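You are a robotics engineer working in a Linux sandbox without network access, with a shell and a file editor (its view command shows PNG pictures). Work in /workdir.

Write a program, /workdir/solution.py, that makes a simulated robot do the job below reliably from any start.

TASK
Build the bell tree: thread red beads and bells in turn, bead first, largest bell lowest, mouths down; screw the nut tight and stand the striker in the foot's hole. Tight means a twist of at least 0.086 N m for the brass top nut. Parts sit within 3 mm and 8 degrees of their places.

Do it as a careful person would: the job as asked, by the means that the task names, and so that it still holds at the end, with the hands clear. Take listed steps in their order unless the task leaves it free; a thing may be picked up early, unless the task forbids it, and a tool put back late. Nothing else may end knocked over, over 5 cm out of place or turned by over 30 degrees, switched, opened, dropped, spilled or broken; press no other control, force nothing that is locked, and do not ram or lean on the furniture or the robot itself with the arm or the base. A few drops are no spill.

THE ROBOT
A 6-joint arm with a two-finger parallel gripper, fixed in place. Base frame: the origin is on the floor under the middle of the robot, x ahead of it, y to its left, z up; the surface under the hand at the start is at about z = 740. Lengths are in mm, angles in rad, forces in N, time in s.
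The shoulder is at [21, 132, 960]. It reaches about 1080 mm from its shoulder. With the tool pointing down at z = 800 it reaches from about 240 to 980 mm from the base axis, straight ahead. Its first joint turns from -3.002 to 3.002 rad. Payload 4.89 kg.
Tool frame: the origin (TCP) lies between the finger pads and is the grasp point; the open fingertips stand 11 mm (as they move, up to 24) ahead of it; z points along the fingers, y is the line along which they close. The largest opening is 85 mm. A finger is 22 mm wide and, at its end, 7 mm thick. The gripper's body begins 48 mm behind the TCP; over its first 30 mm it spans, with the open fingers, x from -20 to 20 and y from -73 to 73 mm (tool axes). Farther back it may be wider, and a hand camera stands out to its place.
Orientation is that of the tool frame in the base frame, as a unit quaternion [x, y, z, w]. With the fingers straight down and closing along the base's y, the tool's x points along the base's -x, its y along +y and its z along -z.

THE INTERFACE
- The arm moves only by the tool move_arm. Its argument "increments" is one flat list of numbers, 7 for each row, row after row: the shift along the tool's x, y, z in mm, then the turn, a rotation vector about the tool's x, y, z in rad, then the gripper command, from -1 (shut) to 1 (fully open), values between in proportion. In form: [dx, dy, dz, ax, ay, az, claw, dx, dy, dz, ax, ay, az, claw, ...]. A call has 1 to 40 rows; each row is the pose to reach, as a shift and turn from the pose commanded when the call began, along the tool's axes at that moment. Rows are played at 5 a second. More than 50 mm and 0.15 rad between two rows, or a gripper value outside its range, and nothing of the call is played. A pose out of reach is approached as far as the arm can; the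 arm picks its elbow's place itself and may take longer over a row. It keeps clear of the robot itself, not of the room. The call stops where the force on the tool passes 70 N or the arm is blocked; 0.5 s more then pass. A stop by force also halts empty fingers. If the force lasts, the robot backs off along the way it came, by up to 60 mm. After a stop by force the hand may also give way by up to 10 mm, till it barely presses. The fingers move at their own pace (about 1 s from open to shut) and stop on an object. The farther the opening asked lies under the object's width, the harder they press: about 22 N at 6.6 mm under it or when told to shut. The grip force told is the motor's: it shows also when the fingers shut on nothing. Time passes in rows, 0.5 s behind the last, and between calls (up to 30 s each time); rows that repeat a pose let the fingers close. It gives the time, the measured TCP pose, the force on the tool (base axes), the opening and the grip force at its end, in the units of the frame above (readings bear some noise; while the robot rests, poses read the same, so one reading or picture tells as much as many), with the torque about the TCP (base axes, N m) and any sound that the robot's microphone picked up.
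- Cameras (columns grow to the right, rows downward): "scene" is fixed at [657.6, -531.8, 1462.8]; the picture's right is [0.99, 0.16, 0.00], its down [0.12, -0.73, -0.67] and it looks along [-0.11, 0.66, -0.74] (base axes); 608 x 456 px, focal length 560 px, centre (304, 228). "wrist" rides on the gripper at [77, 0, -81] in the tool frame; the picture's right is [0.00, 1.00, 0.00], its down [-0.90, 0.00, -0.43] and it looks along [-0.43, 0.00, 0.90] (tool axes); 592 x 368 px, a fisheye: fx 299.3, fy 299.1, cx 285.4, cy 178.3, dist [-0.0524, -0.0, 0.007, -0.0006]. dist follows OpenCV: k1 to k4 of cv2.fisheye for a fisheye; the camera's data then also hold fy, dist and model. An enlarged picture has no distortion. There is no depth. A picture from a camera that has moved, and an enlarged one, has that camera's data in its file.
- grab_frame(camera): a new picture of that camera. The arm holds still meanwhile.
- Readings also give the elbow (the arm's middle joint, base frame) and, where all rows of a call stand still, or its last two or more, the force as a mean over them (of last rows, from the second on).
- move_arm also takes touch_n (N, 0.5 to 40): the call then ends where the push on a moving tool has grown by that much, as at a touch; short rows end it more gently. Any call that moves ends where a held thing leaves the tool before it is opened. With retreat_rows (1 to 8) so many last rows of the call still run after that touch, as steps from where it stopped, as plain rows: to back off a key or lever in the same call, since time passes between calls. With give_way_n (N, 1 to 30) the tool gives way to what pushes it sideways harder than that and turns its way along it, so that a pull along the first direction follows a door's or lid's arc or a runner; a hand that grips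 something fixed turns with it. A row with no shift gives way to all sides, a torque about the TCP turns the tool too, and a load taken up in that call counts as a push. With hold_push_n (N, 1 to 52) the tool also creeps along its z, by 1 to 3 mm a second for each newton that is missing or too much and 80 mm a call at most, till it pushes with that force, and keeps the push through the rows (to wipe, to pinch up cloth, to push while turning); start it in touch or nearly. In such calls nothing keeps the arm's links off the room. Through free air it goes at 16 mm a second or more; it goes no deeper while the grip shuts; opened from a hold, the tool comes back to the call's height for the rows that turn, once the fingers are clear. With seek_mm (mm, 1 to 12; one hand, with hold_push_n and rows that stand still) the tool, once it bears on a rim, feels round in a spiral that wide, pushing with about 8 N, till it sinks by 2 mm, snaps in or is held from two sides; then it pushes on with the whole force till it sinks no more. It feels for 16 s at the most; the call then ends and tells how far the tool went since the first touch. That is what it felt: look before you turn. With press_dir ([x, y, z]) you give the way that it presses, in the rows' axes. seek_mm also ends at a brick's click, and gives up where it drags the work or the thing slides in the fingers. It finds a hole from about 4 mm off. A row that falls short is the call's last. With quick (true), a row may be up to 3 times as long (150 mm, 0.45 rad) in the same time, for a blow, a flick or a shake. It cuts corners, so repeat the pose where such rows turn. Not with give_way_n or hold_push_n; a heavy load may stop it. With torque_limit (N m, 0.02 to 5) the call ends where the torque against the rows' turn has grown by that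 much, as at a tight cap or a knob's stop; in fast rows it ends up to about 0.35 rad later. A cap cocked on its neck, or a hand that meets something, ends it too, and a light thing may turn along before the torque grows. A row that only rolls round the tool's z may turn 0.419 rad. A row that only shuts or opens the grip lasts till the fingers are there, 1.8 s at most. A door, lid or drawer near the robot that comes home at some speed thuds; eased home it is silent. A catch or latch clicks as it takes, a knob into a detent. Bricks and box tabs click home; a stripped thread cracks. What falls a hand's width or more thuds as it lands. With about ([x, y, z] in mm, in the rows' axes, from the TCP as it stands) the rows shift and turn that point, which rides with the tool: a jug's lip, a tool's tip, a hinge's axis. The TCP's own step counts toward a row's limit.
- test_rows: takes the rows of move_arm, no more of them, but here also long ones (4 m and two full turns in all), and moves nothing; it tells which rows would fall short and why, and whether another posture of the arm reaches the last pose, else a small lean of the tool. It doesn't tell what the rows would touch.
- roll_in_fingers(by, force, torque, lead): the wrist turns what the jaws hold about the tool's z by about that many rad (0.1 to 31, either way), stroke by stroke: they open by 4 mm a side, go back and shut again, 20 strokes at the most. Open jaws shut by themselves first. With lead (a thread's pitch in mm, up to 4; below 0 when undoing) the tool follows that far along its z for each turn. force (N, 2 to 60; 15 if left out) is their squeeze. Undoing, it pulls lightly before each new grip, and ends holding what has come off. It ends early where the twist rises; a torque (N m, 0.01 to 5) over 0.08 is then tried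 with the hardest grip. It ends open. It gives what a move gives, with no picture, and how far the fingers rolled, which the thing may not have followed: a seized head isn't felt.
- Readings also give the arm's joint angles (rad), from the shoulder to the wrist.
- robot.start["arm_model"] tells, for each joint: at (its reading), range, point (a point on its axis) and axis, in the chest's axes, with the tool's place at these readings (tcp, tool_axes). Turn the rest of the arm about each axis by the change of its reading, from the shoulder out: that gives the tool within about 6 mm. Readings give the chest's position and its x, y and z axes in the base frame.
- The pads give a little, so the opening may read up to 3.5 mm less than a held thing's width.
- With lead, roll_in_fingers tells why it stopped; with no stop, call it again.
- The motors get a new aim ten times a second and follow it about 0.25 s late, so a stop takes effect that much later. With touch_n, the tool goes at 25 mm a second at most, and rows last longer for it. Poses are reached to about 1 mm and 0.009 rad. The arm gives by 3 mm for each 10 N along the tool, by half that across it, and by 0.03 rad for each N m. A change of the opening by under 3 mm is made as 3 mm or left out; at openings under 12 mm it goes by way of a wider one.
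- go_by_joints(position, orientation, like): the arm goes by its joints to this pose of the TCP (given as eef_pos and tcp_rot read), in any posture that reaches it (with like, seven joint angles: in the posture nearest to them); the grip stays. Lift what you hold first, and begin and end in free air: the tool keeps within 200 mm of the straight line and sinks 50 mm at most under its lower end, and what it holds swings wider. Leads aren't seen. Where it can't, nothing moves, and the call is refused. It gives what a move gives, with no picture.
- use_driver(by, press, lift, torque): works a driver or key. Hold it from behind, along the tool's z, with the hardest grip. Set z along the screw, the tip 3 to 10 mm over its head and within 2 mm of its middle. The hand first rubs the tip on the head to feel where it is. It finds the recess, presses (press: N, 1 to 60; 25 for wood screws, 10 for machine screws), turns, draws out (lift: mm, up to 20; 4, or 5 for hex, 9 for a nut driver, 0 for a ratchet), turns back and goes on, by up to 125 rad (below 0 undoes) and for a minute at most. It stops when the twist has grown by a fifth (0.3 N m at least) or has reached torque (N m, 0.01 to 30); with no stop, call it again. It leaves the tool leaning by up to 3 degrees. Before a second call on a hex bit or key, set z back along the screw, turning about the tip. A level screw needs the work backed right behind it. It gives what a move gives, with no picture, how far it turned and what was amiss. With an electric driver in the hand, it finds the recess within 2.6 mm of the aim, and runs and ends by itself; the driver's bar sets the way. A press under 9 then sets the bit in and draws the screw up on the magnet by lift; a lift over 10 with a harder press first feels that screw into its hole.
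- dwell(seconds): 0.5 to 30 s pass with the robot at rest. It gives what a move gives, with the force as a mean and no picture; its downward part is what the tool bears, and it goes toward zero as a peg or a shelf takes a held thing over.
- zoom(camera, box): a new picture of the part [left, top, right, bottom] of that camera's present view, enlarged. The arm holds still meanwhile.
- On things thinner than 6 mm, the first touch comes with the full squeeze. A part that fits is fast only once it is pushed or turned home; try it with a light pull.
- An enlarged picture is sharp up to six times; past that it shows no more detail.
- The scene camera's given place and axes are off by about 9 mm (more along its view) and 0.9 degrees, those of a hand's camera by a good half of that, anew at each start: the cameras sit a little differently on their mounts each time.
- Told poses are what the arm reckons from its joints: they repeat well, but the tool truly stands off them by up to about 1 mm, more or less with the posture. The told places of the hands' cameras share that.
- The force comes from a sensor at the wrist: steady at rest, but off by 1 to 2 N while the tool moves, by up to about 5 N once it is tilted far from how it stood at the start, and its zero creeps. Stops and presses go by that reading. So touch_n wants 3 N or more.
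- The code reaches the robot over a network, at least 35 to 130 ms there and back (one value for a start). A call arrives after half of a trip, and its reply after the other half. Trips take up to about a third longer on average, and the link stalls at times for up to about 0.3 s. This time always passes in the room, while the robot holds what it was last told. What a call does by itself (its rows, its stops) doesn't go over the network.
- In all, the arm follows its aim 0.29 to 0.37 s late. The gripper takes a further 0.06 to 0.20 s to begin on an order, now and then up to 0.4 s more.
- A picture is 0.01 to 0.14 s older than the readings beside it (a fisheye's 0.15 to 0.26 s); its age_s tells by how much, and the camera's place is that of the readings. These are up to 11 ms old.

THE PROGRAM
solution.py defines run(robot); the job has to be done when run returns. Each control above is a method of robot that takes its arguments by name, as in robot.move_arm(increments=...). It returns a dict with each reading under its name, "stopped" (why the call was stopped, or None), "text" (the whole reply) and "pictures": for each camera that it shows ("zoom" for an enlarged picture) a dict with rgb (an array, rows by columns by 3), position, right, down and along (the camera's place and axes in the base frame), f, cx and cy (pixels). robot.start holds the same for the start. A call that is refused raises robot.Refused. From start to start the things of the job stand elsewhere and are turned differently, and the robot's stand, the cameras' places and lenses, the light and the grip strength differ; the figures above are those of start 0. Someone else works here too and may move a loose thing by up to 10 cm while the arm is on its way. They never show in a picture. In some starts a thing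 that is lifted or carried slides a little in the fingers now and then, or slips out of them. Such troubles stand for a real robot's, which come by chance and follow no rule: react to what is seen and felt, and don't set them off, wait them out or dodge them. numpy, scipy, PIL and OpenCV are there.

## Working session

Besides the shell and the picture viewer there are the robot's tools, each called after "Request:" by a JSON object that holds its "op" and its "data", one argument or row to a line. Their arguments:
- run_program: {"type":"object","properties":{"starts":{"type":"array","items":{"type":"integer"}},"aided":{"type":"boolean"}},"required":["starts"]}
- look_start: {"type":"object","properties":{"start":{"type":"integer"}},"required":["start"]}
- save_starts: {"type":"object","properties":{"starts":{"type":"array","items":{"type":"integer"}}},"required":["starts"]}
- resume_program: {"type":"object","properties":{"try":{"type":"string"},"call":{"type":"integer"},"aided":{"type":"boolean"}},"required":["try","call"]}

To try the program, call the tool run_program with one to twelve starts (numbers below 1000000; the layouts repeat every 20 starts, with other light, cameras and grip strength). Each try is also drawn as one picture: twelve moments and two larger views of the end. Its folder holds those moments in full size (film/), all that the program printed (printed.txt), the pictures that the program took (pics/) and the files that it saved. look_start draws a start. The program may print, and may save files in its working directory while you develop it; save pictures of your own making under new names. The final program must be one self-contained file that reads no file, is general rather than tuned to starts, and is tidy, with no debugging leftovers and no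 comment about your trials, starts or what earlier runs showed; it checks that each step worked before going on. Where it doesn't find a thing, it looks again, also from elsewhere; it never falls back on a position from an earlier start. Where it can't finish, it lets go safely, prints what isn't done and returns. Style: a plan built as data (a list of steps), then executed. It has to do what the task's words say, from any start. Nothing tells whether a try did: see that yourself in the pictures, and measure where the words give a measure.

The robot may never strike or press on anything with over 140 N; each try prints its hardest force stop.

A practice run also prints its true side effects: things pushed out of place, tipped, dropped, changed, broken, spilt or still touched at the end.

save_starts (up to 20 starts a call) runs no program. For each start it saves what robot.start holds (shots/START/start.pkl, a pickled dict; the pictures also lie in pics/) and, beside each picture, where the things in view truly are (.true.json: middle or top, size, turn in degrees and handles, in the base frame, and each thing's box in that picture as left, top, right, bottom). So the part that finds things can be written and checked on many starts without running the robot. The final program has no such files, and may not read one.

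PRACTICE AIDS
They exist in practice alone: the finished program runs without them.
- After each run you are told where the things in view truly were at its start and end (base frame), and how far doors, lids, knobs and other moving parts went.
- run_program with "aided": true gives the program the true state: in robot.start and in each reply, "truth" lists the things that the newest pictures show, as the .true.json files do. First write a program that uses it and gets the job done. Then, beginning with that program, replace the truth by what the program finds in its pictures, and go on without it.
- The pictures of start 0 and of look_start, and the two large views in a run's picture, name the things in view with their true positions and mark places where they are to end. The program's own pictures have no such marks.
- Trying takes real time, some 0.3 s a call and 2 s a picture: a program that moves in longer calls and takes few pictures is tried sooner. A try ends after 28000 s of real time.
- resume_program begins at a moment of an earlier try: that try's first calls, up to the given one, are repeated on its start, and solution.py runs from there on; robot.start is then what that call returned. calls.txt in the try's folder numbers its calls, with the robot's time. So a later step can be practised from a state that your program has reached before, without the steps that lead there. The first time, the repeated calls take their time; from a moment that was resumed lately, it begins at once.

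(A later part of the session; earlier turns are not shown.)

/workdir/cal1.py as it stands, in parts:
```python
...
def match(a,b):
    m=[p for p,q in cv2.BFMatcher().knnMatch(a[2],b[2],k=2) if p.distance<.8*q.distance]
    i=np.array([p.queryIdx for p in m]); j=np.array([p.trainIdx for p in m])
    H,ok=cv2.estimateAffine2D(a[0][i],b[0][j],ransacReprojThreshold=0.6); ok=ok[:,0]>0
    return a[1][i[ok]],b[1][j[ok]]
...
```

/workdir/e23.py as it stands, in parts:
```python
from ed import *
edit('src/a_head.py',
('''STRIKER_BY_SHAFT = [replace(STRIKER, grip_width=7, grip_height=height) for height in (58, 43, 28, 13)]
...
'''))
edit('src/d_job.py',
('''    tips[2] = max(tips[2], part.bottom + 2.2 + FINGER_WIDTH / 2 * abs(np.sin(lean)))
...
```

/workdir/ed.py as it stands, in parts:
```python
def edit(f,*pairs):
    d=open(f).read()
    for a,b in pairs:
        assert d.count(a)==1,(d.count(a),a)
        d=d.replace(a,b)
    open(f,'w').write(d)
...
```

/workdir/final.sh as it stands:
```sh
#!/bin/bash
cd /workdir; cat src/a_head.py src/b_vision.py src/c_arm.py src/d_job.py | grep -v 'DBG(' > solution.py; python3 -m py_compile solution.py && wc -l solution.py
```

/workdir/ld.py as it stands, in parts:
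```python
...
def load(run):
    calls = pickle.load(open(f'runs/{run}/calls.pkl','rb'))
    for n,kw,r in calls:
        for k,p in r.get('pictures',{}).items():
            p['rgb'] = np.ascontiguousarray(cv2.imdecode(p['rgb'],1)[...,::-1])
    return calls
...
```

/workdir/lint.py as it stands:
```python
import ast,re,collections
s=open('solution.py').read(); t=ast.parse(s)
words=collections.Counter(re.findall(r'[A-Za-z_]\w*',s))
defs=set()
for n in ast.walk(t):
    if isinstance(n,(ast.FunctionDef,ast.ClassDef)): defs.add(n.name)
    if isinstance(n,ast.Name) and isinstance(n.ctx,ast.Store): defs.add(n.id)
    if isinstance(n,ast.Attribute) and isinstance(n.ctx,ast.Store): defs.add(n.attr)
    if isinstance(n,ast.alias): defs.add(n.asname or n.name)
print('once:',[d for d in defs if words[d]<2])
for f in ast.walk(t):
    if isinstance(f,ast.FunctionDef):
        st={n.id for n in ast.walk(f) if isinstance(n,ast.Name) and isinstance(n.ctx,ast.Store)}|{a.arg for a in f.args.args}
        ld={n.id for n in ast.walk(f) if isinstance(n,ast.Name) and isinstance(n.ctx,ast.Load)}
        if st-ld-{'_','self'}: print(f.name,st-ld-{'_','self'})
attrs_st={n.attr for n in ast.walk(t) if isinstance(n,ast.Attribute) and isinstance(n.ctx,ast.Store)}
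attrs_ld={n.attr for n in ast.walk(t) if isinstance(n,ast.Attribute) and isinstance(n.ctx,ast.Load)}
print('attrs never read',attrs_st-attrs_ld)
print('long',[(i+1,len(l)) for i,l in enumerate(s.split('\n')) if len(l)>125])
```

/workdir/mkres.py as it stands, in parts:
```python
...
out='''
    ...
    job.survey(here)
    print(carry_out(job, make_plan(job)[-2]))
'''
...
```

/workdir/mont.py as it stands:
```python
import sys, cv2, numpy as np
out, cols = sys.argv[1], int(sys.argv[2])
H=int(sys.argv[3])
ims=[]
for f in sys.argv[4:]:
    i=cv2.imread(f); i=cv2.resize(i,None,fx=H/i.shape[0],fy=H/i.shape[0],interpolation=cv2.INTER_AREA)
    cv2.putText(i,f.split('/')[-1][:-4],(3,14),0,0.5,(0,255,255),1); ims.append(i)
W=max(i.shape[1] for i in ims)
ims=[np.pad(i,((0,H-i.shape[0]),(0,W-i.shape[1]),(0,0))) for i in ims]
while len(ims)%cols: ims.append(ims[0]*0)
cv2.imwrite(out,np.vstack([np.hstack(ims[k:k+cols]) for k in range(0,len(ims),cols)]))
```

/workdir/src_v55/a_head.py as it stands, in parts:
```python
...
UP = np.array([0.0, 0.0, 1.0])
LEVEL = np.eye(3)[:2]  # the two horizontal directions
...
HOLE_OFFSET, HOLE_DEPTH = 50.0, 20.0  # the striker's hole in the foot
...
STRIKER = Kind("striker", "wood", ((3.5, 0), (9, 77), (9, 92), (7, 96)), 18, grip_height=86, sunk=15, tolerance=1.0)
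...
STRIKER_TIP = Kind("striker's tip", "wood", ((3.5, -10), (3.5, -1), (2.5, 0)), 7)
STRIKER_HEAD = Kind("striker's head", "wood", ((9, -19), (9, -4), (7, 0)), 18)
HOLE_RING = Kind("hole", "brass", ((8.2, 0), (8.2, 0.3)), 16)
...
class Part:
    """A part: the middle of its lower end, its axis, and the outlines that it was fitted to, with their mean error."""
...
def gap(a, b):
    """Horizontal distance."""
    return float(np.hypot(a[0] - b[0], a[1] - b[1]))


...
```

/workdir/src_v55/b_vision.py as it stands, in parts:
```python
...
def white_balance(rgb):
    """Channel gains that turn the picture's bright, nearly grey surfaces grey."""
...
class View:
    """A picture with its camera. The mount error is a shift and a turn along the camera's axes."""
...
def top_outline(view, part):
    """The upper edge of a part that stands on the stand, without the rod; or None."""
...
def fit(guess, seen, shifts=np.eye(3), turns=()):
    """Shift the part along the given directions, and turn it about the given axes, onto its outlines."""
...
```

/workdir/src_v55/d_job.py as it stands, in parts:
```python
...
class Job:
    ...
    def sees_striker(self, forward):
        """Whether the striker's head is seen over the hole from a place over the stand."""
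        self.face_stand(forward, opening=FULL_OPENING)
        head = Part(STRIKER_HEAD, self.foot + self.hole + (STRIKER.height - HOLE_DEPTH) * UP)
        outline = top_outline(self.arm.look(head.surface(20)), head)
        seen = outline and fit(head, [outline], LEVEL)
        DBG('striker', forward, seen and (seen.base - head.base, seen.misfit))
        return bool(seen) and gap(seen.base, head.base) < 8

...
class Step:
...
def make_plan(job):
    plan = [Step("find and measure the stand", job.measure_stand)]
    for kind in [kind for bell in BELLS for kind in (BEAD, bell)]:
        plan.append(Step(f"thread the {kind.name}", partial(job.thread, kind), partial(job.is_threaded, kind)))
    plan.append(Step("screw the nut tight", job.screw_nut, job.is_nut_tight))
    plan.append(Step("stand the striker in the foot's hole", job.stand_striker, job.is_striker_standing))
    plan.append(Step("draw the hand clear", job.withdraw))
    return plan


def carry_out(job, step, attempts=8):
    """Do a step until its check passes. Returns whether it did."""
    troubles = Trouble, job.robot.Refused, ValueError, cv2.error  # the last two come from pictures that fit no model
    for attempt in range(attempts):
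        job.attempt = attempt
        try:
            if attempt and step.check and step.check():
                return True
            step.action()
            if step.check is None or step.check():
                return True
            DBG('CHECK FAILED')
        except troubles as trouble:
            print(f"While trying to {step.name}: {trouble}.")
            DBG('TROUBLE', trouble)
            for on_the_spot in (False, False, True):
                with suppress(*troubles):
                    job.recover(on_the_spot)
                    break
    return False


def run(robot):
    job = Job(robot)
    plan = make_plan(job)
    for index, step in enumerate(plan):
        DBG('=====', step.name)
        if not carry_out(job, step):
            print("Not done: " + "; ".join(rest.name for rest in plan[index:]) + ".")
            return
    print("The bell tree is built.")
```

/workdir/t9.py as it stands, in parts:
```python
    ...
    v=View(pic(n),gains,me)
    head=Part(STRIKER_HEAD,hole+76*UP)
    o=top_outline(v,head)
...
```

View /workdir/m.png

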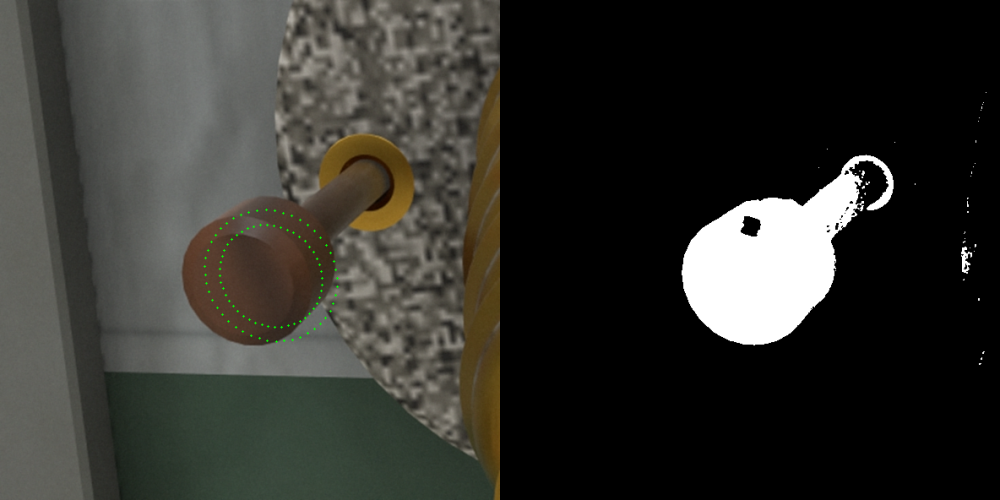

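```bash
cd /workdir && cat > tmp.py <<'EOF'
from ed import *
edit('src/a_head.py',('((9, -19), (9, -4), (7, 0)), 18)','((9, 0), (9, 15), (7, 19)), 18)'))
f='src/d_job.py'
edit(f,("self.foot + self.hole + (STRIKER.height - HOLE_DEPTH) * UP)","self.foot + self.hole + (STRIKER.height - STRIKER_HEAD.height - HOLE_DEPTH) * UP)"),
 ('''    plan.append(Step("draw the hand clear", job.withdraw))\n''',''),
 ('''    for attempt in range(attempts):
        job.attempt = attempt
''','''    DBG('=====', step.name)
    for attempt in range(attempts):
        job.attempt = attempt
'''))
d=open(f).read(); i=d.index("def run(robot):")
d=d[:i]+'''def run(robot):
    job = Job(robot)
    plan = make_plan(job)
    while plan and carry_out(job, plan[0]):
        plan.pop(0)
    if job.foot is not None:
        carry_out(job, Step("draw the hand clear", job.withdraw))
    print("Not done: " + "; ".join(step.name for step in plan) + "." if plan else "The bell tree is built.")
'''
open(f,'w').write(d)
EOF
python3 tmp.py; sed -i 's/make_plan(job)\[-2\]/make_plan(job)[-1]/' mkres.py; grep -l 'make_plan(job)\[-2\]' src/*.py
sed -i 's/hole+76\*UP/hole+57*UP/; s/(.542_zoom.,.546_zoom.,.560_zoom.,.574_zoom.)/("542_zoom","546_zoom","560_zoom","555_zoom","569_zoom")/' t9.py; python3 t9.py
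cat > t10.py <<'EOF'
import glob, re, ld, pickle, os
ld.src(globals())
def nums(s): return np.array([float(x) for x in re.split(r'[ ,]+',s.strip()) if x])
for d in sorted(glob.glob('runs/0[34]*_start*')+glob.glob('runs/02[89]*')):
    if not os.path.exists(d+'/calls.pkl'): continue
    L=open(d+'/dbg.txt').read().split('\n')
    if not any(re.match(r'striker (?!bears)',l) for l in L): continue
    cal=[l for l in L if l.startswith('calib')]
    if not cal:
        src=sorted(glob.glob('runs/035_'+d.split('_')[1]))
        if not src: continue
        cal=[l for l in open(src[0]+'/dbg.txt') if l.startswith('calib')]
        first=pickle.load(open(src[0]+'/calls.pkl','rb'))[0][2]
    else: first=None
    calls=pickle.load(open(d+'/calls.pkl','rb')); first=first or calls[0][2]
    me=nums(cal[-1][cal[-1].index('[')+1:cal[-1].index(']')])
    dec=lambda p: dict(p,rgb=np.ascontiguousarray(cv2.imdecode(p['rgb'],1)[...,::-1]))
    gains=white_balance(dec(first['pictures']['wrist'])['rgb']); out=[]
    for l in L:
        m=re.match(r'\s+#(\d+)',l)
        if m: n=int(m.group(1))
        if l.startswith('hole'): hole=nums(l[l.index('[')+1:l.index(']')])
        if re.match(r'striker (?!bears)',l):
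            v=View(dec(calls[n][2]['pictures']['zoom']),gains,me)
            head=Part(STRIKER_HEAD,hole+57*UP); o=top_outline(v,head); s=o and fit(head,[o],LEVEL)
            m=re.search(r'array\(\[(.*?)\]',l)
            out.append(f"{'-' if not m else round(np.linalg.norm(nums(m.group(1))),1)}>{'-' if not s else round(gap(s.base,head.base),1)}({o and len(o.reach)})")
    print(d[5:],' '.join(out))
EOF
python3 t10.py
```

```text
src/y_res.py
[ 4.63 -0.89  2.04  0.   -0.   -0.  ] 762.2837189793086 0.20679362292328496
hole [696.67 -29.61 762.28] 0.4919382325746202
542_zoom 12 (array([ 1.73, -4.46,  0.  ]), 0.0203365963640312)
546_zoom 12 (array([ 1.72, -4.48,  0.  ]), 0.024651757276084107)
560_zoom 12 (array([ 1.73, -4.29,  0.  ]), 0.018623239155669446)
555_zoom 12 (array([ 1.73, -4.12,  0.  ]), 0.13655330504991722)
569_zoom 12 (array([ 1.67, -4.16,  0.  ]), 0.12062594680567756)
033_start113 1.1>0.9(12)
036_start93 ->-(None) ->-(None) ->-(None) ->-(None) ->-(None) ->-(None) ->-(None)
037_start94 5.2>4.2(12)
038_start94 ->13.6(8) 13.8>13.7(8) ->13.5(8) 14.3>14.6(7) 14.4>14.1(8) 14.0>13.8(8) 14.0>13.7(8)
039_start94 0.6>1.1(12) 0.8>1.8(12)
040_start93 ->13.7(12) ->13.4(12) 3.5>4.5(12) 3.7>4.1(12)
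041_start124 0.4>1.4(12) 0.7>1.7(12)
041_start125 0.3>1.2(12) 1.0>1.2(12)
041_start126 0.7>0.6(12) 1.3>1.1(12)
041_start127 0.6>1.0(12) 1.5>0.7(13)
041_start128 0.3>1.6(12) 0.9>1.7(12)
041_start129 1.1>0.1(12) 1.8>0.4(12)
041_start130 0.9>1.2(12) 1.3>1.0(12)
041_start131 0.7>1.0(12) 1.3>1.3(12)
```

```bash
cd /workdir && ./final.sh && python3 lint.py && cp solution.py solution_v56.py && rm -rf src_v56 && mkdir src_v56 && cp src/[a-d]_*.py src_v56/ && tail -62 solution.py && md5sum solution.py
```

```text
1411 solution.py
once: []
attrs never read set()
long []
        arm.go(arm.goal - 50 * arm.axes[:, 2], step=15)

    def sees_striker(self, forward):
        """Whether the striker's head is seen over the hole from a place over the stand."""
        self.face_stand(forward, opening=FULL_OPENING)
        head = Part(STRIKER_HEAD, self.foot + self.hole + (STRIKER.height - STRIKER_HEAD.height - HOLE_DEPTH) * UP)
        outline = top_outline(self.arm.look(head.surface(20)), head)
        seen = outline and fit(head, [outline], LEVEL)
        return bool(seen) and gap(seen.base, head.base) < 8

    def is_striker_standing(self):
        """It takes two pictures to tell, as a lying striker's head may line up with its place in one."""
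        return self.hole is not None and all(self.sees_striker(forward) for forward in (STATION, INSPECTION))

    def withdraw(self):
        self.travel(self.arm.within_reach(self.tip - 130 * heading(self.facing) + 130 * UP))


@dataclass
class Step:
    name: str
    action: object
    check: object = None


def make_plan(job):
    plan = [Step("find and measure the stand", job.measure_stand)]
    for kind in [kind for bell in BELLS for kind in (BEAD, bell)]:
        plan.append(Step(f"thread the {kind.name}", partial(job.thread, kind), partial(job.is_threaded, kind)))
    plan.append(Step("screw the nut tight", job.screw_nut, job.is_nut_tight))
    plan.append(Step("stand the striker in the foot's hole", job.stand_striker, job.is_striker_standing))
    return plan


def carry_out(job, step, attempts=8):
    """Do a step until its check passes. Returns whether it did."""
    troubles = Trouble, job.robot.Refused, ValueError, cv2.error  # the last two come from pictures that fit no model
    for attempt in range(attempts):
        job.attempt = attempt
        try:
            if attempt and step.check and step.check():
                return True
            step.action()
            if step.check is None or step.check():
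                return True
        except troubles as trouble:
            print(f"While trying to {step.name}: {trouble}.")
            for on_the_spot in (False, False, True):
                with suppress(*troubles):
                    job.recover(on_the_spot)
                    break
    return False


def run(robot):
    job = Job(robot)
    plan = make_plan(job)
    while plan and carry_out(job, plan[0]):
        plan.pop(0)
    if job.foot is not None:
        carry_out(job, Step("draw the hand clear", job.withdraw))
    print("Not done: " + "; ".join(step.name for step in plan) + "." if plan else "The bell tree is built.")
dfe042eedbb8dfaa8aa4983949fdc28e  solution.py
```

Request:
{"op": "run_program", "data": {
  "starts": [144,145,146,147,148,149,150,151,152,153,158,160]
}}

```text
start 144: the program ran to its end; ended at 747 s after 454 calls; force stops 0; side effects: none; picture: runs/043_start144/film.png
truly, at the start (base frame, mm): bell tree stand middle [635.0, 113.0, 838.0], turned -84.0 degrees; red spacer bead middle [603.0, -33.0, 768.0], turned -95.0 degrees; largest chime bell middle [593.0, 349.0, 768.0], turned -94.0 degrees; red spacer bead middle [597.0, -97.0, 768.0], turned -95.0 degrees; large chime bell middle [675.0, 254.0, 768.0], turned -94.0 degrees; red spacer bead middle [592.0, -162.0, 768.0], turned -95.0 degrees; broad chime bell middle [500.0, 265.0, 768.0], turned -94.0 degrees; red spacer bead middle [538.0, -27.0, 768.0], turned -95.0 degrees; narrow chime bell middle [681.0, 344.0, 768.0], turned -94.0 degrees; red spacer bead middle [532.0, -92.0, 768.0], turned -95.0 degrees; little chime bell middle [505.0, 354.0, 768.0], turned -94.0 degrees; red spacer bead middle [527.0, -157.0, 768.0], turned -95.0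 degrees; smallest chime bell middle [588.0, 259.0, 768.0], turned -94.0 degrees; wooden striker middle [661.0, -148.0, 791.0], turned -95.0 degrees; brass top nut middle [669.0, -58.0, 767.0], turned -95.0 degrees; bead board middle [597.0, -97.0, 752.0], turned -95.0 degrees
truly, at the end (base frame, mm): bell tree stand middle [635.0, 112.0, 838.0], turned -84.0 degrees; largest chime bell middle [635.0, 112.0, 783.0], turned -88.0 degrees; large chime bell middle [635.0, 113.0, 810.0], turned -89.0 degrees; broad chime bell middle [635.0, 112.0, 837.0], turned -90.0 degrees; narrow chime bell middle [635.0, 112.0, 864.0], turned -92.0 degrees; little chime bell middle [635.0, 113.0, 891.0], turned -95.0 degrees; smallest chime bell middle [635.0, 112.0, 917.0], turned -97.0 degrees; wooden striker middle [640.0, 64.0, 794.0], turned -9.0 degrees; brass top nut middle [635.0, 112.0, 936.0], turned -138.0 degrees; bead board middle [597.0, -97.0, 752.0], turned -95.0 degrees; bell board middle [590.0, 304.0, 749.0], turned -94.0 degrees
The bell tree is built.

start 145: the program ran to its end; ended at 731 s after 454 calls; force stops 0; side effects: none; picture: runs/043_start145/film.png
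truly, at the start (base frame, mm): bell tree stand middle [420.0, 654.0, 838.0], turned -36.0 degrees; red spacer bead middle [511.0, 547.0, 768.0], turned -45.0 degrees; largest chime bell middle [244.0, 814.0, 768.0], turned -43.0 degrees; red spacer bead middle [557.0, 501.0, 768.0], turned -45.0 degrees; large chime bell middle [370.0, 817.0, 768.0], turned -43.0 degrees; red spacer bead middle [603.0, 455.0, 768.0], turned -45.0 degrees; broad chime bell middle [250.0, 689.0, 768.0], turned -43.0 degrees; red spacer bead middle [465.0, 501.0, 768.0], turned -45.0 degrees; narrow chime bell middle [304.0, 879.0, 768.0], turned -43.0 degrees; red spacer bead middle [511.0, 455.0, 768.0], turned -45.0 degrees; little chime bell middle [184.0, 750.0, 768.0], turned -43.0 degrees; red spacer bead middle [557.0, 409.0, 768.0], turned -45.0 degrees; smallest chime bell middle [310.0, 753.0, 768.0], turned -43.0 degrees; wooden striker middle [637.0, 517.0, 791.0], turned -45.0 degrees; brass top nut middle [573.0, 581.0, 767.0], turned -45.0 degrees; bead board middle [557.0, 501.0, 752.0], turned -45.0 degrees
truly, at the end (base frame, mm): bell tree stand middle [420.0, 653.0, 838.0], turned -36.0 degrees; largest chime bell middle [420.0, 653.0, 783.0], turned -39.0 degrees; large chime bell middle [420.0, 654.0, 810.0], turned -41.0 degrees; broad chime bell middle [420.0, 654.0, 837.0], turned -40.0 degrees; narrow chime bell middle [420.0, 654.0, 864.0], turned -44.0 degrees; little chime bell middle [420.0, 654.0, 891.0], turned -46.0 degrees; smallest chime bell middle [419.0, 653.0, 917.0], turned -46.0 degrees; wooden striker middle [460.0, 624.0, 794.0], turned 41.0 degrees; brass top nut middle [420.0, 653.0, 936.0], turned -88.0 degrees; bead board middle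 [557.0, 501.0, 752.0], turned -45.0 degrees; bell board middle [277.0, 784.0, 749.0], turned -43.0 degrees
The bell tree is built.

start 146: the program ran to its end; ended at 740 s after 476 calls; force stops 0; side effects: none; picture: runs/043_start146/film.png
truly, at the start (base frame, mm): bell tree stand middle [704.0, 58.0, 838.0], turned -85.0 degrees; red spacer bead middle [691.0, -79.0, 768.0], turned -89.0 degrees; largest chime bell middle [720.0, 299.0, 768.0], turned -85.0 degrees; red spacer bead middle [692.0, -144.0, 768.0], turned -89.0 degrees; large chime bell middle [815.0, 217.0, 768.0], turned -85.0 degrees; red spacer bead middle [693.0, -209.0, 768.0], turned -89.0 degrees; broad chime bell middle [640.0, 202.0, 768.0], turned -85.0 degrees; red spacer bead middle [626.0, -80.0, 768.0], turned -89.0 degrees; narrow chime bell middle [808.0, 307.0, 768.0], turned -85.0 degrees; red spacer bead middle [627.0, -145.0, 768.0], turned -89.0 degrees; little chime bell middle [632.0, 292.0, 768.0], turned -85.0 degrees; red spacer bead middle [628.0, -210.0, 768.0], turned -89.0 degrees; smallest chime bell middle [727.0, 210.0, 768.0], turned -85.0 degrees; wooden striker middle [761.0, -188.0, 791.0], turned -89.0 degrees; brass top nut middle [759.0, -98.0, 767.0], turned -89.0 degrees
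truly, at the end (base frame, mm): bell tree stand middle [704.0, 58.0, 838.0], turned -85.0 degrees; largest chime bell middle [704.0, 58.0, 783.0], turned -87.0 degrees; large chime bell middle [704.0, 58.0, 810.0], turned -88.0 degrees; broad chime bell middle [704.0, 58.0, 837.0], turned -88.0 degrees; narrow chime bell middle [704.0, 58.0, 864.0], turned -88.0 degrees; little chime bell middle [704.0, 58.0, 891.0], turned -88.0 degrees; smallest chime bell middle [704.0, 58.0, 917.0], turned -89.0 degrees; wooden striker middle [708.0, 8.0, 794.0], turned 2.0 degrees; brass top nut middle [704.0, 58.0, 936.0], turned -138.0 degrees; bead board middle [692.0, -144.0, 752.0], turned -89.0 degrees; bell board middle [724.0, 254.0, 749.0], turned -85.0 degrees
While trying to thread the little bell: the little bell slipped out of the fingers.
The bell tree is built.

start 147: the program ran to its end; ended at 730 s after 462 calls; force stops 0; side effects: none; picture: runs/043_start147/film.png
truly, at the start (base frame, mm): bell tree stand middle [615.0, -38.0, 838.0], turned -79.0 degrees; red spacer bead middle [607.0, -182.0, 768.0], turned -95.0 degrees; largest chime bell middle [600.0, 202.0, 768.0], turned -93.0 degrees; red spacer bead middle [601.0, -247.0, 768.0], turned -95.0 degrees; large chime bell middle [684.0, 107.0, 768.0], turned -93.0 degrees; red spacer bead middle [595.0, -312.0, 768.0], turned -95.0 degrees; broad chime bell middle [508.0, 116.0, 768.0], turned -93.0 degrees; red spacer bead middle [542.0, -176.0, 768.0], turned -95.0 degrees; narrow chime bell middle [688.0, 197.0, 768.0], turned -93.0 degrees; red spacer bead middle [536.0, -241.0, 768.0], turned -95.0 degrees; little chime bell middle [513.0, 206.0, 768.0],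 turned -93.0 degrees; red spacer bead middle [530.0, -306.0, 768.0], turned -95.0 degrees; smallest chime bell middle [596.0, 112.0, 768.0], turned -93.0 degrees; wooden striker middle [664.0, -298.0, 791.0], turned -95.0 degrees; brass top nut middle [673.0, -209.0, 767.0], turned -95.0 degrees; bead board middle [601.0, -247.0, 752.0], turned -95.0 degrees
truly, at the end (base frame, mm): bell tree stand middle [615.0, -38.0, 838.0], turned -79.0 degrees; largest chime bell middle [615.0, -39.0, 783.0], turned -88.0 degrees; large chime bell middle [614.0, -39.0, 810.0], turned -95.0 degrees; broad chime bell middle [614.0, -39.0, 837.0], turned -94.0 degrees; narrow chime bell middle [614.0, -39.0, 864.0], turned -95.0 degrees; little chime bell middle [614.0, -39.0, 891.0], turned -95.0 degrees; smallest chime bell middle [614.0, -38.0, 917.0], turned -96.0 degrees; wooden striker middle [625.0, -88.0, 794.0], turned 7.0 degrees; brass top nut middle [615.0, -38.0, 936.0], turned -145.0 degrees; bell board middle [598.0, 157.0, 749.0], turned -93.0 degrees; bead board middle [601.0, -246.0, 752.0], turned -96.0 degrees
The bell tree is built.

start 148: the program ran to its end; ended at 738 s after 454 calls; force stops 0; side effects: none; picture: runs/043_start148/film.png
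truly, at the start (base frame, mm): bell tree stand middle [596.0, 9.0, 838.0], turned -92.0 degrees; red spacer bead middle [598.0, -125.0, 768.0], turned -90.0 degrees; largest chime bell middle [590.0, 260.0, 768.0], turned -84.0 degrees; red spacer bead middle [598.0, -190.0, 768.0], turned -90.0 degrees; large chime bell middle [687.0, 180.0, 768.0], turned -84.0 degrees; red spacer bead middle [598.0, -255.0, 768.0], turned -90.0 degrees; broad chime bell middle [512.0, 160.0, 768.0], turned -84.0 degrees; red spacer bead middle [533.0, -125.0, 768.0], turned -90.0 degrees; narrow chime bell middle [677.0, 269.0, 768.0], turned -84.0 degrees; red spacer bead middle [533.0, -190.0, 768.0], turned -90.0 degrees; little chime bell middle [502.0, 250.0, 768.0], turned -84.0 degrees; red spacer bead middle [533.0, -255.0, 768.0], turned -90.0 degrees; smallest chime bell middle [600.0, 170.0, 768.0], turned -84.0 degrees; wooden striker middle [666.0, -235.0, 791.0], turned -90.0 degrees; brass top nut middle [666.0, -145.0, 767.0], turned -90.0 degrees; bell board middle [595.0, 215.0, 749.0], turned -84.0 degrees
truly, at the end (base frame, mm): bell tree stand middle [596.0, 9.0, 838.0], turned -92.0 degrees; largest chime bell middle [596.0, 9.0, 783.0], turned -79.0 degrees; large chime bell middle [596.0, 9.0, 810.0], turned -80.0 degrees; broad chime bell middle [596.0, 8.0, 837.0], turned -80.0 degrees; narrow chime bell middle [596.0, 9.0, 864.0], turned -83.0 degrees; little chime bell middle [597.0, 9.0, 891.0], turned -86.0 degrees; smallest chime bell middle [596.0, 9.0, 917.0], turned -86.0 degrees; wooden striker middle [594.0, -41.0, 794.0], turned -4.0 degrees; brass top nut middle [596.0, 9.0, 936.0], turned -126.0 degrees; bead board middle [598.0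, -190.0, 752.0], turned -90.0 degrees; bell board middle [595.0, 215.0, 749.0], turned -84.0 degrees
The bell tree is built.

start 149: the program ran to its end; ended at 788 s after 464 calls; force stops 0; side effects: none; picture: runs/043_start149/film.png
truly, at the start (base frame, mm): bell tree stand middle [763.0, 4.0, 838.0], turned -83.0 degrees; red spacer bead middle [739.0, -137.0, 768.0], turned -86.0 degrees; largest chime bell middle [740.0, 246.0, 768.0], turned -91.0 degrees; red spacer bead middle [743.0, -202.0, 768.0], turned -86.0 degrees; large chime bell middle [827.0, 155.0, 768.0], turned -91.0 degrees; red spacer bead middle [748.0, -267.0, 768.0], turned -86.0 degrees; broad chime bell middle [651.0, 158.0, 768.0], turned -91.0 degrees; red spacer bead middle [674.0, -142.0, 768.0], turned -86.0 degrees; narrow chime bell middle [828.0, 245.0, 768.0], turned -91.0 degrees; red spacer bead middle [678.0, -207.0, 768.0], turned -86.0 degrees; little chime bell middle [652.0, 248.0, 768.0], turned -91.0 degrees; red spacer bead middle [683.0, -271.0, 768.0], turned -86.0 degrees; smallest chime bell middle [739.0, 156.0, 768.0], turned -91.0 degrees; wooden striker middle [814.0, -243.0, 791.0], turned -86.0 degrees; brass top nut middle [808.0, -153.0, 767.0], turned -86.0 degrees; blue printed napkin middle [591.0, 602.0, 756.0], its own corners [[493.0, 528.0, 741.0], [495.0, 621.0, 741.0], [658.0, 611.0, 740.0], [612.0, 522.0, 753.0]], 26% lying open
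truly, at the end (base frame, mm): bell tree stand middle [763.0, 4.0, 838.0], turned -83.0 degrees; largest chime bell middle [763.0, 4.0, 783.0], turned -92.0 degrees; large chime bell middle [763.0, 5.0, 810.0], turned -93.0 degrees; broad chime bell middle [763.0, 4.0, 837.0], turned -93.0 degrees; narrow chime bell middle [763.0, 4.0, 864.0], turned -94.0 degrees; little chime bell middle [763.0, 4.0, 891.0], turned -93.0 degrees; smallest chime bell middle [763.0, 4.0, 917.0], turned -94.0 degrees; wooden striker middle [768.0, -45.0, 794.0], turned 13.0 degrees; brass top nut middle [763.0, 4.0, 936.0], turned -117.0 degrees; bell board middle [740.0, 201.0, 749.0], turned -91.0 degrees; bead board middle [743.0, -202.0, 752.0], turned -86.0 degrees
The bell tree is built.

start 150: the program ran to its end; ended at 896 s after 587 calls; force stops 0; side effects: none; picture: runs/043_start150/film.png
truly, at the start (base frame, mm): bell tree stand middle [633.0, -38.0, 838.0], turned -89.0 degrees; red spacer bead middle [609.0, -179.0, 768.0], turned -96.0 degrees; largest chime bell middle [616.0, 197.0, 768.0], turned -89.0 degrees; red spacer bead middle [602.0, -243.0, 768.0], turned -96.0 degrees; large chime bell middle [705.0, 108.0, 768.0], turned -89.0 degrees; red spacer bead middle [596.0, -308.0, 768.0], turned -96.0 degrees; broad chime bell middle [529.0, 106.0, 768.0], turned -89.0 degrees; red spacer bead middle [544.0, -172.0, 768.0], turned -96.0 degrees; narrow chime bell middle [704.0, 198.0, 768.0], turned -89.0 degrees; red spacer bead middle [538.0, -237.0, 768.0], turned -96.0 degrees; little chime bell middle [528.0, 196.0, 768.0], turned -89.0 degrees; red spacer bead middle [531.0, -302.0, 768.0], turned -96.0 degrees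; smallest chime bell middle [617.0, 107.0, 768.0], turned -89.0 degrees; wooden striker middle [666.0, -295.0, 791.0], turned -96.0 degrees; brass top nut middle [674.0, -205.0, 767.0], turned -96.0 degrees; bell board middle [616.0, 152.0, 749.0], turned -89.0 degrees
truly, at the end (base frame, mm): bell tree stand middle [633.0, -38.0, 838.0], turned -89.0 degrees; largest chime bell middle [633.0, -37.0, 783.0], turned -83.0 degrees; large chime bell middle [633.0, -38.0, 810.0], turned -87.0 degrees; broad chime bell middle [634.0, -38.0, 837.0], turned -88.0 degrees; narrow chime bell middle [633.0, -38.0, 864.0], turned -90.0 degrees; little chime bell middle [633.0, -38.0, 891.0], turned -92.0 degrees; smallest chime bell middle [633.0, -38.0, 917.0], turned -128.0 degrees; wooden striker middle [634.0, -88.0, 794.0], turned 1.0 degrees; brass top nut middle [633.0, -38.0, 936.0], turned -143.0 degrees; bell board middle [616.0, 152.0, 749.0], turned -89.0 degrees; bead board middle [602.0, -243.0, 752.0], turned -96.0 degrees
While trying to thread the large bell: the large bell slipped out of the fingers.
While trying to thread the smallest bell: the smallest bell slipped out of the fingers.
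While trying to thread the smallest bell: the smallest bell slipped out of the fingers.
The bell tree is built.

start 151: the program ran to its end; ended at 748 s after 457 calls; force stops 0; side effects: none; picture: runs/043_start151/film.png
truly, at the start (base frame, mm): bell tree stand middle [574.0, 13.0, 838.0], turned -79.0 degrees; red spacer bead middle [595.0, -139.0, 768.0], turned -90.0 degrees; largest chime bell middle [624.0, 253.0, 768.0], turned -87.0 degrees; red spacer bead middle [595.0, -204.0, 768.0], turned -90.0 degrees; large chime bell middle [717.0, 168.0, 768.0], turned -87.0 degrees; red spacer bead middle [596.0, -269.0, 768.0], turned -90.0 degrees; broad chime bell middle [542.0, 158.0, 768.0], turned -87.0 degrees; red spacer bead middle [530.0, -139.0, 768.0], turned -90.0 degrees; narrow chime bell middle [712.0, 258.0, 768.0], turned -87.0 degrees; red spacer bead middle [530.0, -204.0, 768.0], turned -90.0 degrees; little chime bell middle [536.0, 248.0, 768.0], turned -87.0 degrees; red spacer bead middle [531.0, -269.0, 768.0], turned -90.0 degrees; smallest chime bell middle [629.0, 163.0, 768.0], turned -87.0 degrees; wooden striker middle [664.0, -248.0, 791.0], turned -90.0 degrees; brass top nut middle [663.0, -158.0, 767.0], turned -90.0 degrees; bead board middle [595.0, -204.0, 752.0], turned -90.0 degrees
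truly, at the end (base frame, mm): bell tree stand middle [574.0, 13.0, 838.0], turned -79.0 degrees; largest chime bell middle [574.0, 13.0, 783.0], turned -87.0 degrees; large chime bell middle [574.0, 13.0, 810.0], turned -87.0 degrees; broad chime bell middle [574.0, 13.0, 837.0], turned -87.0 degrees; narrow chime bell middle [574.0, 13.0, 864.0], turned -88.0 degrees; little chime bell middle [574.0, 13.0, 891.0], turned -89.0 degrees; smallest chime bell middle [574.0, 13.0, 917.0], turned -90.0 degrees; wooden striker middle [583.0, -36.0, 794.0], turned 8.0 degrees; brass top nut middle [574.0, 13.0, 936.0], turned -130.0 degrees; bead board middle [595.0, -204.0, 752.0], turned -90.0 degrees; bell board middle [627.0, 208.0, 749.0], turned -87.0 degrees
The bell tree is built.

start 152: the program ran to its end; ended at 834 s after 519 calls; force stops 0; side effects: none; picture: runs/043_start152/film.png
truly, at the start (base frame, mm): bell tree stand middle [745.0, -43.0, 838.0], turned -85.0 degrees; red spacer bead middle [699.0, -173.0, 768.0], turned -92.0 degrees; largest chime bell middle [718.0, 205.0, 768.0], turned -82.0 degrees; red spacer bead middle [697.0, -238.0, 768.0], turned -92.0 degrees; large chime bell middle [818.0, 129.0, 768.0], turned -82.0 degrees; red spacer bead middle [694.0, -303.0, 768.0], turned -92.0 degrees; broad chime bell middle [644.0, 103.0, 768.0], turned -82.0 degrees; red spacer bead middle [634.0, -170.0, 768.0], turned -92.0 degrees; narrow chime bell middle [805.0, 218.0, 768.0], turned -82.0 degrees; red spacer bead middle [632.0, -235.0, 768.0], turned -92.0 degrees; little chime bell middle [631.0, 192.0, 768.0], turned -82.0 degrees; red spacer bead middle [629.0, -300.0, 768.0], turned -92.0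 degrees; smallest chime bell middle [731.0, 116.0, 768.0], turned -82.0 degrees; wooden striker middle [763.0, -286.0, 791.0], turned -92.0 degrees; brass top nut middle [767.0, -196.0, 767.0], turned -92.0 degrees
truly, at the end (base frame, mm): bell tree stand middle [822.0, -33.0, 838.0], turned -82.0 degrees; largest chime bell middle [823.0, -33.0, 783.0], turned -90.0 degrees; large chime bell middle [822.0, -33.0, 810.0], turned -89.0 degrees; broad chime bell middle [822.0, -33.0, 837.0], turned -87.0 degrees; narrow chime bell middle [822.0, -33.0, 864.0], turned -86.0 degrees; little chime bell middle [822.0, -33.0, 891.0], turned -85.0 degrees; smallest chime bell middle [822.0, -33.0, 917.0], turned -87.0 degrees; wooden striker middle [828.0, -83.0, 794.0], turned 5.0 degrees; brass top nut middle [822.0, -33.0, 936.0], turned -128.0 degrees; bell board middle [725.0, 161.0, 749.0], turned -82.0 degrees; bead board middle [697.0, -238.0, 752.0], turned -92.0 degrees
While trying to find and measure the stand: the rod's tip isn't seen.
The bell tree is built.

start 153: the program ran to its end; ended at 717 s after 455 calls; force stops 0; side effects: none; picture: runs/043_start153/film.png
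truly, at the start (base frame, mm): bell tree stand middle [650.0, 65.0, 838.0], turned -91.0 degrees; red spacer bead middle [648.0, -75.0, 768.0], turned -90.0 degrees; largest chime bell middle [668.0, 308.0, 768.0], turned -84.0 degrees; red spacer bead middle [648.0, -140.0, 768.0], turned -90.0 degrees; large chime bell middle [766.0, 229.0, 768.0], turned -84.0 degrees; red spacer bead middle [648.0, -205.0, 768.0], turned -90.0 degrees; broad chime bell middle [591.0, 209.0, 768.0], turned -84.0 degrees; red spacer bead middle [583.0, -75.0, 768.0], turned -90.0 degrees; narrow chime bell middle [756.0, 318.0, 768.0], turned -84.0 degrees; red spacer bead middle [583.0, -140.0, 768.0], turned -90.0 degrees; little chime bell middle [581.0, 298.0, 768.0], turned -84.0 degrees; red spacer bead middle [583.0, -205.0, 768.0], turned -90.0 degrees; smallest chime bell middle [678.0, 219.0, 768.0], turned -84.0 degrees; wooden striker middle [716.0, -185.0, 791.0], turned -90.0 degrees; brass top nut middle [716.0, -95.0, 767.0], turned -90.0 degrees; bead board middle [648.0, -140.0, 752.0], turned -90.0 degrees
truly, at the end (base frame, mm): bell tree stand middle [650.0, 65.0, 838.0], turned -91.0 degrees; largest chime bell middle [650.0, 65.0, 783.0], turned -85.0 degrees; large chime bell middle [650.0, 65.0, 810.0], turned -85.0 degrees; broad chime bell middle [650.0, 65.0, 837.0], turned -84.0 degrees; narrow chime bell middle [650.0, 65.0, 864.0], turned -85.0 degrees; little chime bell middle [650.0, 65.0, 891.0], turned -86.0 degrees; smallest chime bell middle [650.0, 65.0, 917.0], turned -85.0 degrees; wooden striker middle [649.0, 15.0, 794.0], turned -4.0 degrees; brass top nut middle [650.0, 65.0, 936.0], turned -134.0 degrees; bead board middle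 [648.0, -140.0, 752.0], turned -90.0 degrees; bell board middle [673.0, 263.0, 749.0], turned -84.0 degrees
The bell tree is built.

start 158: the program ran to its end; ended at 741 s after 458 calls; force stops 0; side effects: none; picture: runs/043_start158/film.png
truly, at the start (base frame, mm): bell tree stand middle [694.0, 20.0, 838.0], turned -83.0 degrees; red spacer bead middle [698.0, -125.0, 768.0], turned -90.0 degrees; largest chime bell middle [708.0, 250.0, 768.0], turned -90.0 degrees; red spacer bead middle [698.0, -190.0, 768.0], turned -90.0 degrees; large chime bell middle [796.0, 160.0, 768.0], turned -90.0 degrees; red spacer bead middle [698.0, -255.0, 768.0], turned -90.0 degrees; broad chime bell middle [620.0, 160.0, 768.0], turned -90.0 degrees; red spacer bead middle [633.0, -125.0, 768.0], turned -90.0 degrees; narrow chime bell middle [796.0, 250.0, 768.0], turned -90.0 degrees; red spacer bead middle [633.0, -190.0, 768.0], turned -90.0 degrees; little chime bell middle [620.0, 250.0, 768.0], turned -90.0 degrees; red spacer bead middle [633.0, -255.0, 768.0], turned -90.0 degrees; smallest chime bell middle [708.0, 160.0, 768.0], turned -90.0 degrees; wooden striker middle [766.0, -235.0, 791.0], turned -90.0 degrees; brass top nut middle [766.0, -145.0, 767.0], turned -90.0 degrees
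truly, at the end (base frame, mm): bell tree stand middle [694.0, 20.0, 838.0], turned -83.0 degrees; largest chime bell middle [693.0, 20.0, 783.0], turned -92.0 degrees; large chime bell middle [694.0, 19.0, 810.0], turned -93.0 degrees; broad chime bell middle [694.0, 20.0, 837.0], turned -93.0 degrees; narrow chime bell middle [694.0, 20.0, 864.0], turned -93.0 degrees; little chime bell middle [694.0, 20.0, 891.0], turned -98.0 degrees; smallest chime bell middle [694.0, 20.0, 917.0], turned -94.0 degrees; wooden striker middle [700.0, -30.0, 794.0], turned 7.0 degrees; brass top nut middle [694.0, 20.0, 936.0], turned -129.0 degrees; bell board middle [708.0, 205.0, 749.0], turned -90.0 degrees; bead board middle [698.0, -190.0, 752.0], turned -90.0 degrees
The bell tree is built.

start 160: the program ran to its end; ended at 793 s after 481 calls; force stops 0; side effects: none; picture: runs/043_start160/film.png
truly, at the start (base frame, mm): bell tree stand middle [744.0, 72.0, 838.0], turned -94.0 degrees; red spacer bead middle [698.0, -75.0, 768.0], turned -90.0 degrees; largest chime bell middle [708.0, 300.0, 768.0], turned -90.0 degrees; red spacer bead middle [698.0, -140.0, 768.0], turned -90.0 degrees; large chime bell middle [796.0, 210.0, 768.0], turned -90.0 degrees; red spacer bead middle [698.0, -205.0, 768.0], turned -90.0 degrees; broad chime bell middle [620.0, 210.0, 768.0], turned -90.0 degrees; red spacer bead middle [633.0, -75.0, 768.0], turned -90.0 degrees; narrow chime bell middle [796.0, 300.0, 768.0], turned -90.0 degrees; red spacer bead middle [633.0, -140.0, 768.0], turned -90.0 degrees; little chime bell middle [620.0, 300.0, 768.0], turned -90.0 degrees; red spacer bead middle [633.0, -205.0, 768.0], turned -90.0 degrees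; smallest chime bell middle [708.0, 210.0, 768.0], turned -90.0 degrees; wooden striker middle [766.0, -185.0, 791.0], turned -90.0 degrees; brass top nut middle [766.0, -95.0, 767.0], turned -90.0 degrees; bead board middle [698.0, -140.0, 752.0], turned -90.0 degrees
truly, at the end (base frame, mm): bell tree stand middle [744.0, 72.0, 838.0], turned -94.0 degrees; largest chime bell middle [744.0, 72.0, 783.0], turned -96.0 degrees; large chime bell middle [744.0, 72.0, 810.0], turned -97.0 degrees; broad chime bell middle [744.0, 72.0, 837.0], turned -98.0 degrees; narrow chime bell middle [745.0, 72.0, 864.0], turned -98.0 degrees; little chime bell middle [744.0, 72.0, 891.0], turned -98.0 degrees; smallest chime bell middle [744.0, 72.0, 917.0], turned -98.0 degrees; wooden striker middle [741.0, 22.0, 794.0], turned -10.0 degrees; brass top nut middle [744.0, 72.0, 936.0], turned 83.0 degrees; bead board middle [698.0, -140.0, 752.0], turned -90.0 degrees; bell board middle [708.0, 255.0, 749.0], turned -90.0 degrees
While trying to thread the little bell: the little bell slipped out of the fingers.
The bell tree is built.
```

```bash
cd /workdir; python3 - <<'EOF'
import cv2, glob, numpy as np
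ims=[]
for d in sorted(glob.glob('runs/043_start*')):
    i=cv2.imread(d+'/film.png')[600:,640:]
    f=sorted(glob.glob(d+'/pics/*zoom.png'))[-2]
    i=cv2.resize(cv2.imread(f),(300,300),interpolation=cv2.INTER_AREA)
    cv2.putText(i,d[-3:],(3,16),0,0.6,(0,255,255),2); ims.append(i)
cv2.imwrite('m.png',np.vstack([np.hstack(ims[k:k+6]) for k in (0,6)]))
EOF
python3 mont.py m1.png 6 220 $(ls runs/043_start152/pics/*.png | head -18); sed -n 28,50p runs/043_start152/calls.txt | tr '\n' ';'; cmp solution.py runs/043_start160/solution.py && echo same
```

```text
28 38.9 s zoom;29 40.0 s move_arm;30 44.8 s move_arm;31 45.9 s dwell;32 46.0 s zoom;33 48.1 s move_arm;34 49.5 s move_arm;35 50.6 s dwell;36 50.7 s zoom;37 51.7 s move_arm;38 51.8 s grab_frame;39 57.0 s move_arm;40 58.2 s dwell;41 58.3 s zoom;42 59.6 s move_arm;43 60.7 s dwell;44 60.8 s zoom;45 64.3 s move_arm;46 65.5 s dwell;47 65.6 s zoom;48 67.7 s move_arm;49 68.8 s dwell;50 69.0 s zoom;same
```

View /workdir/m.png

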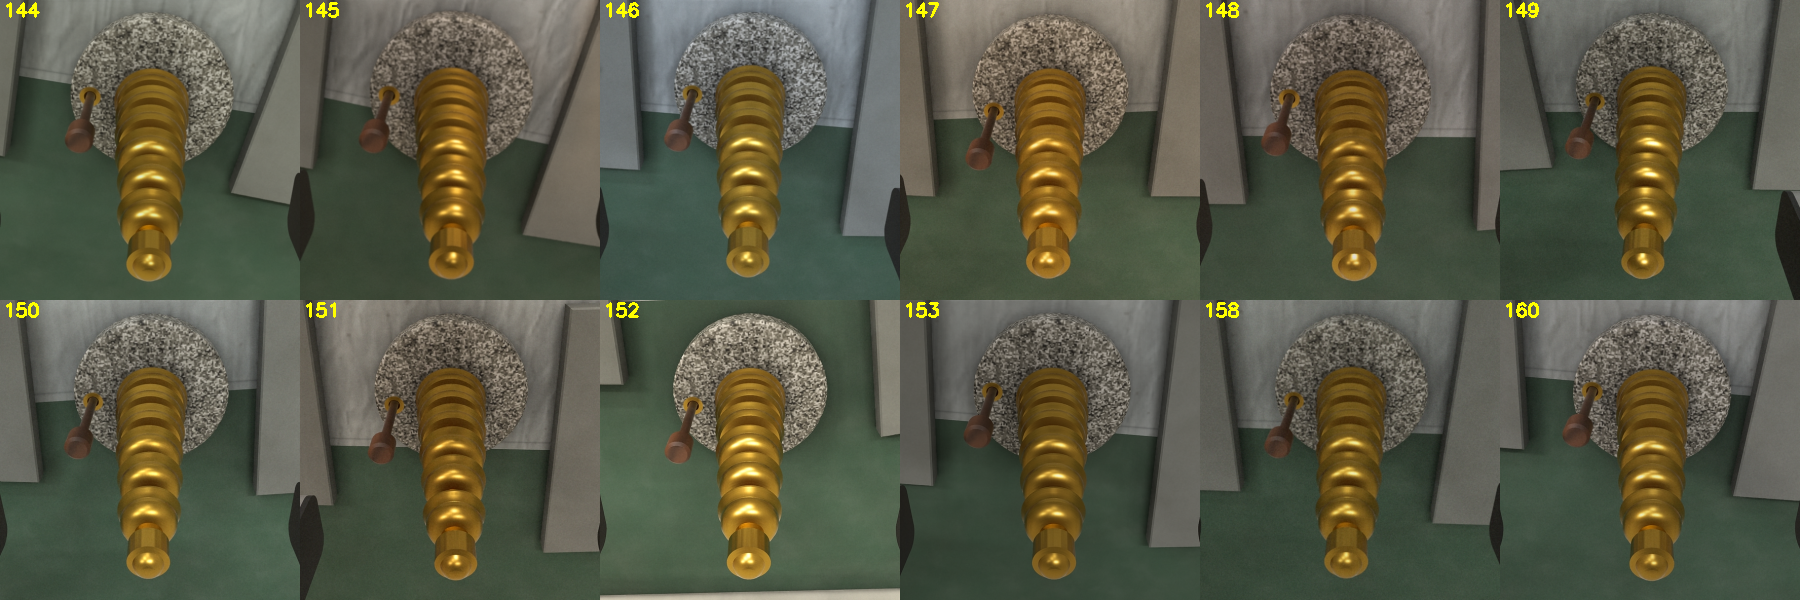

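View /workdir/m1.png

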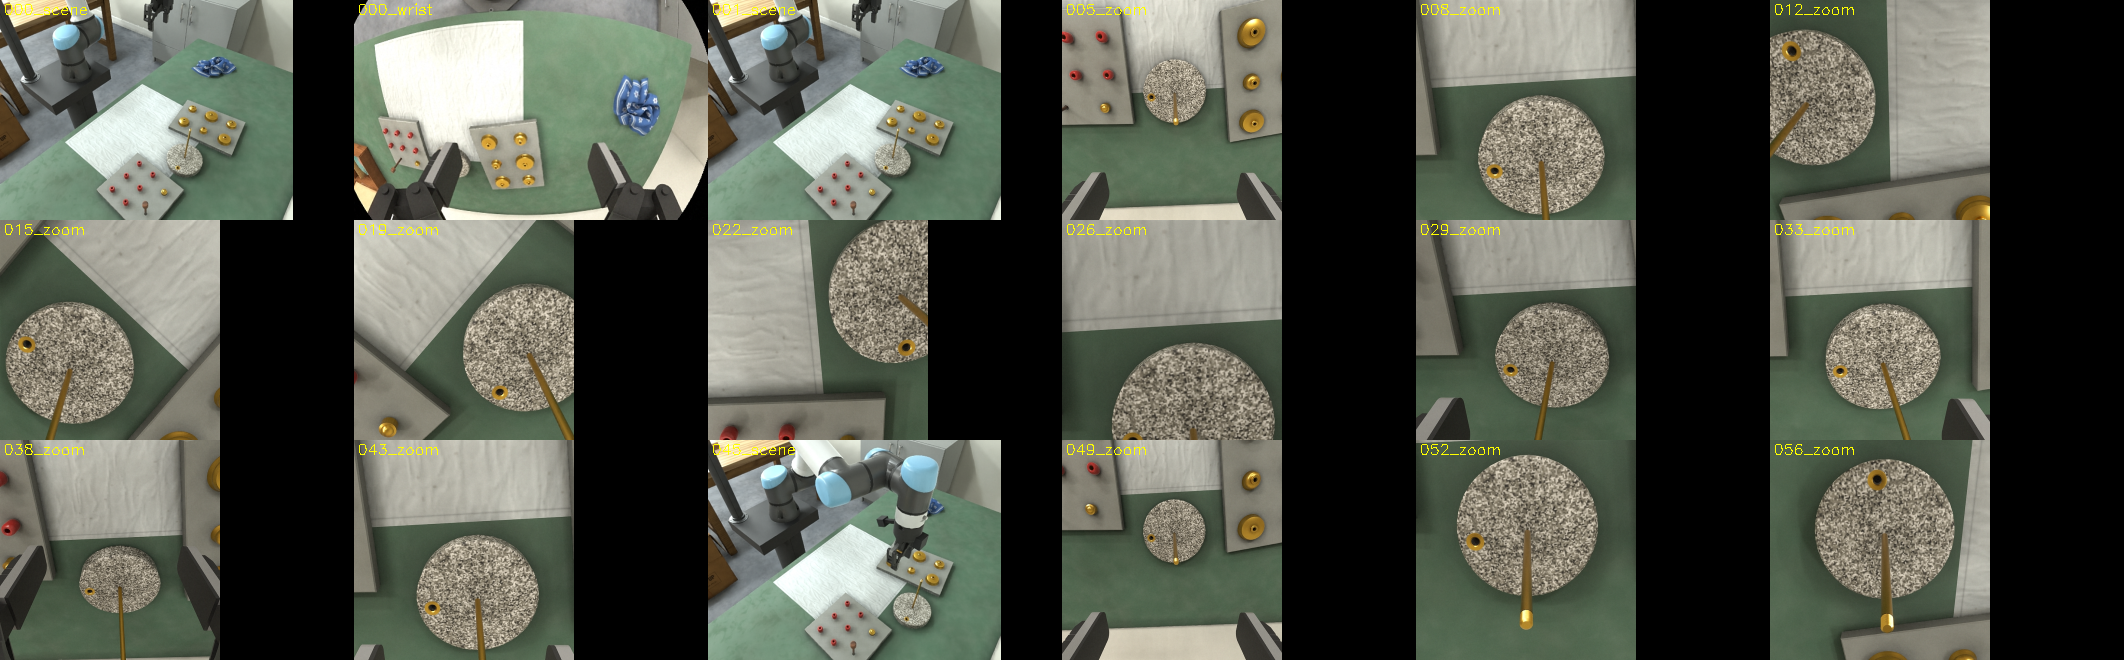

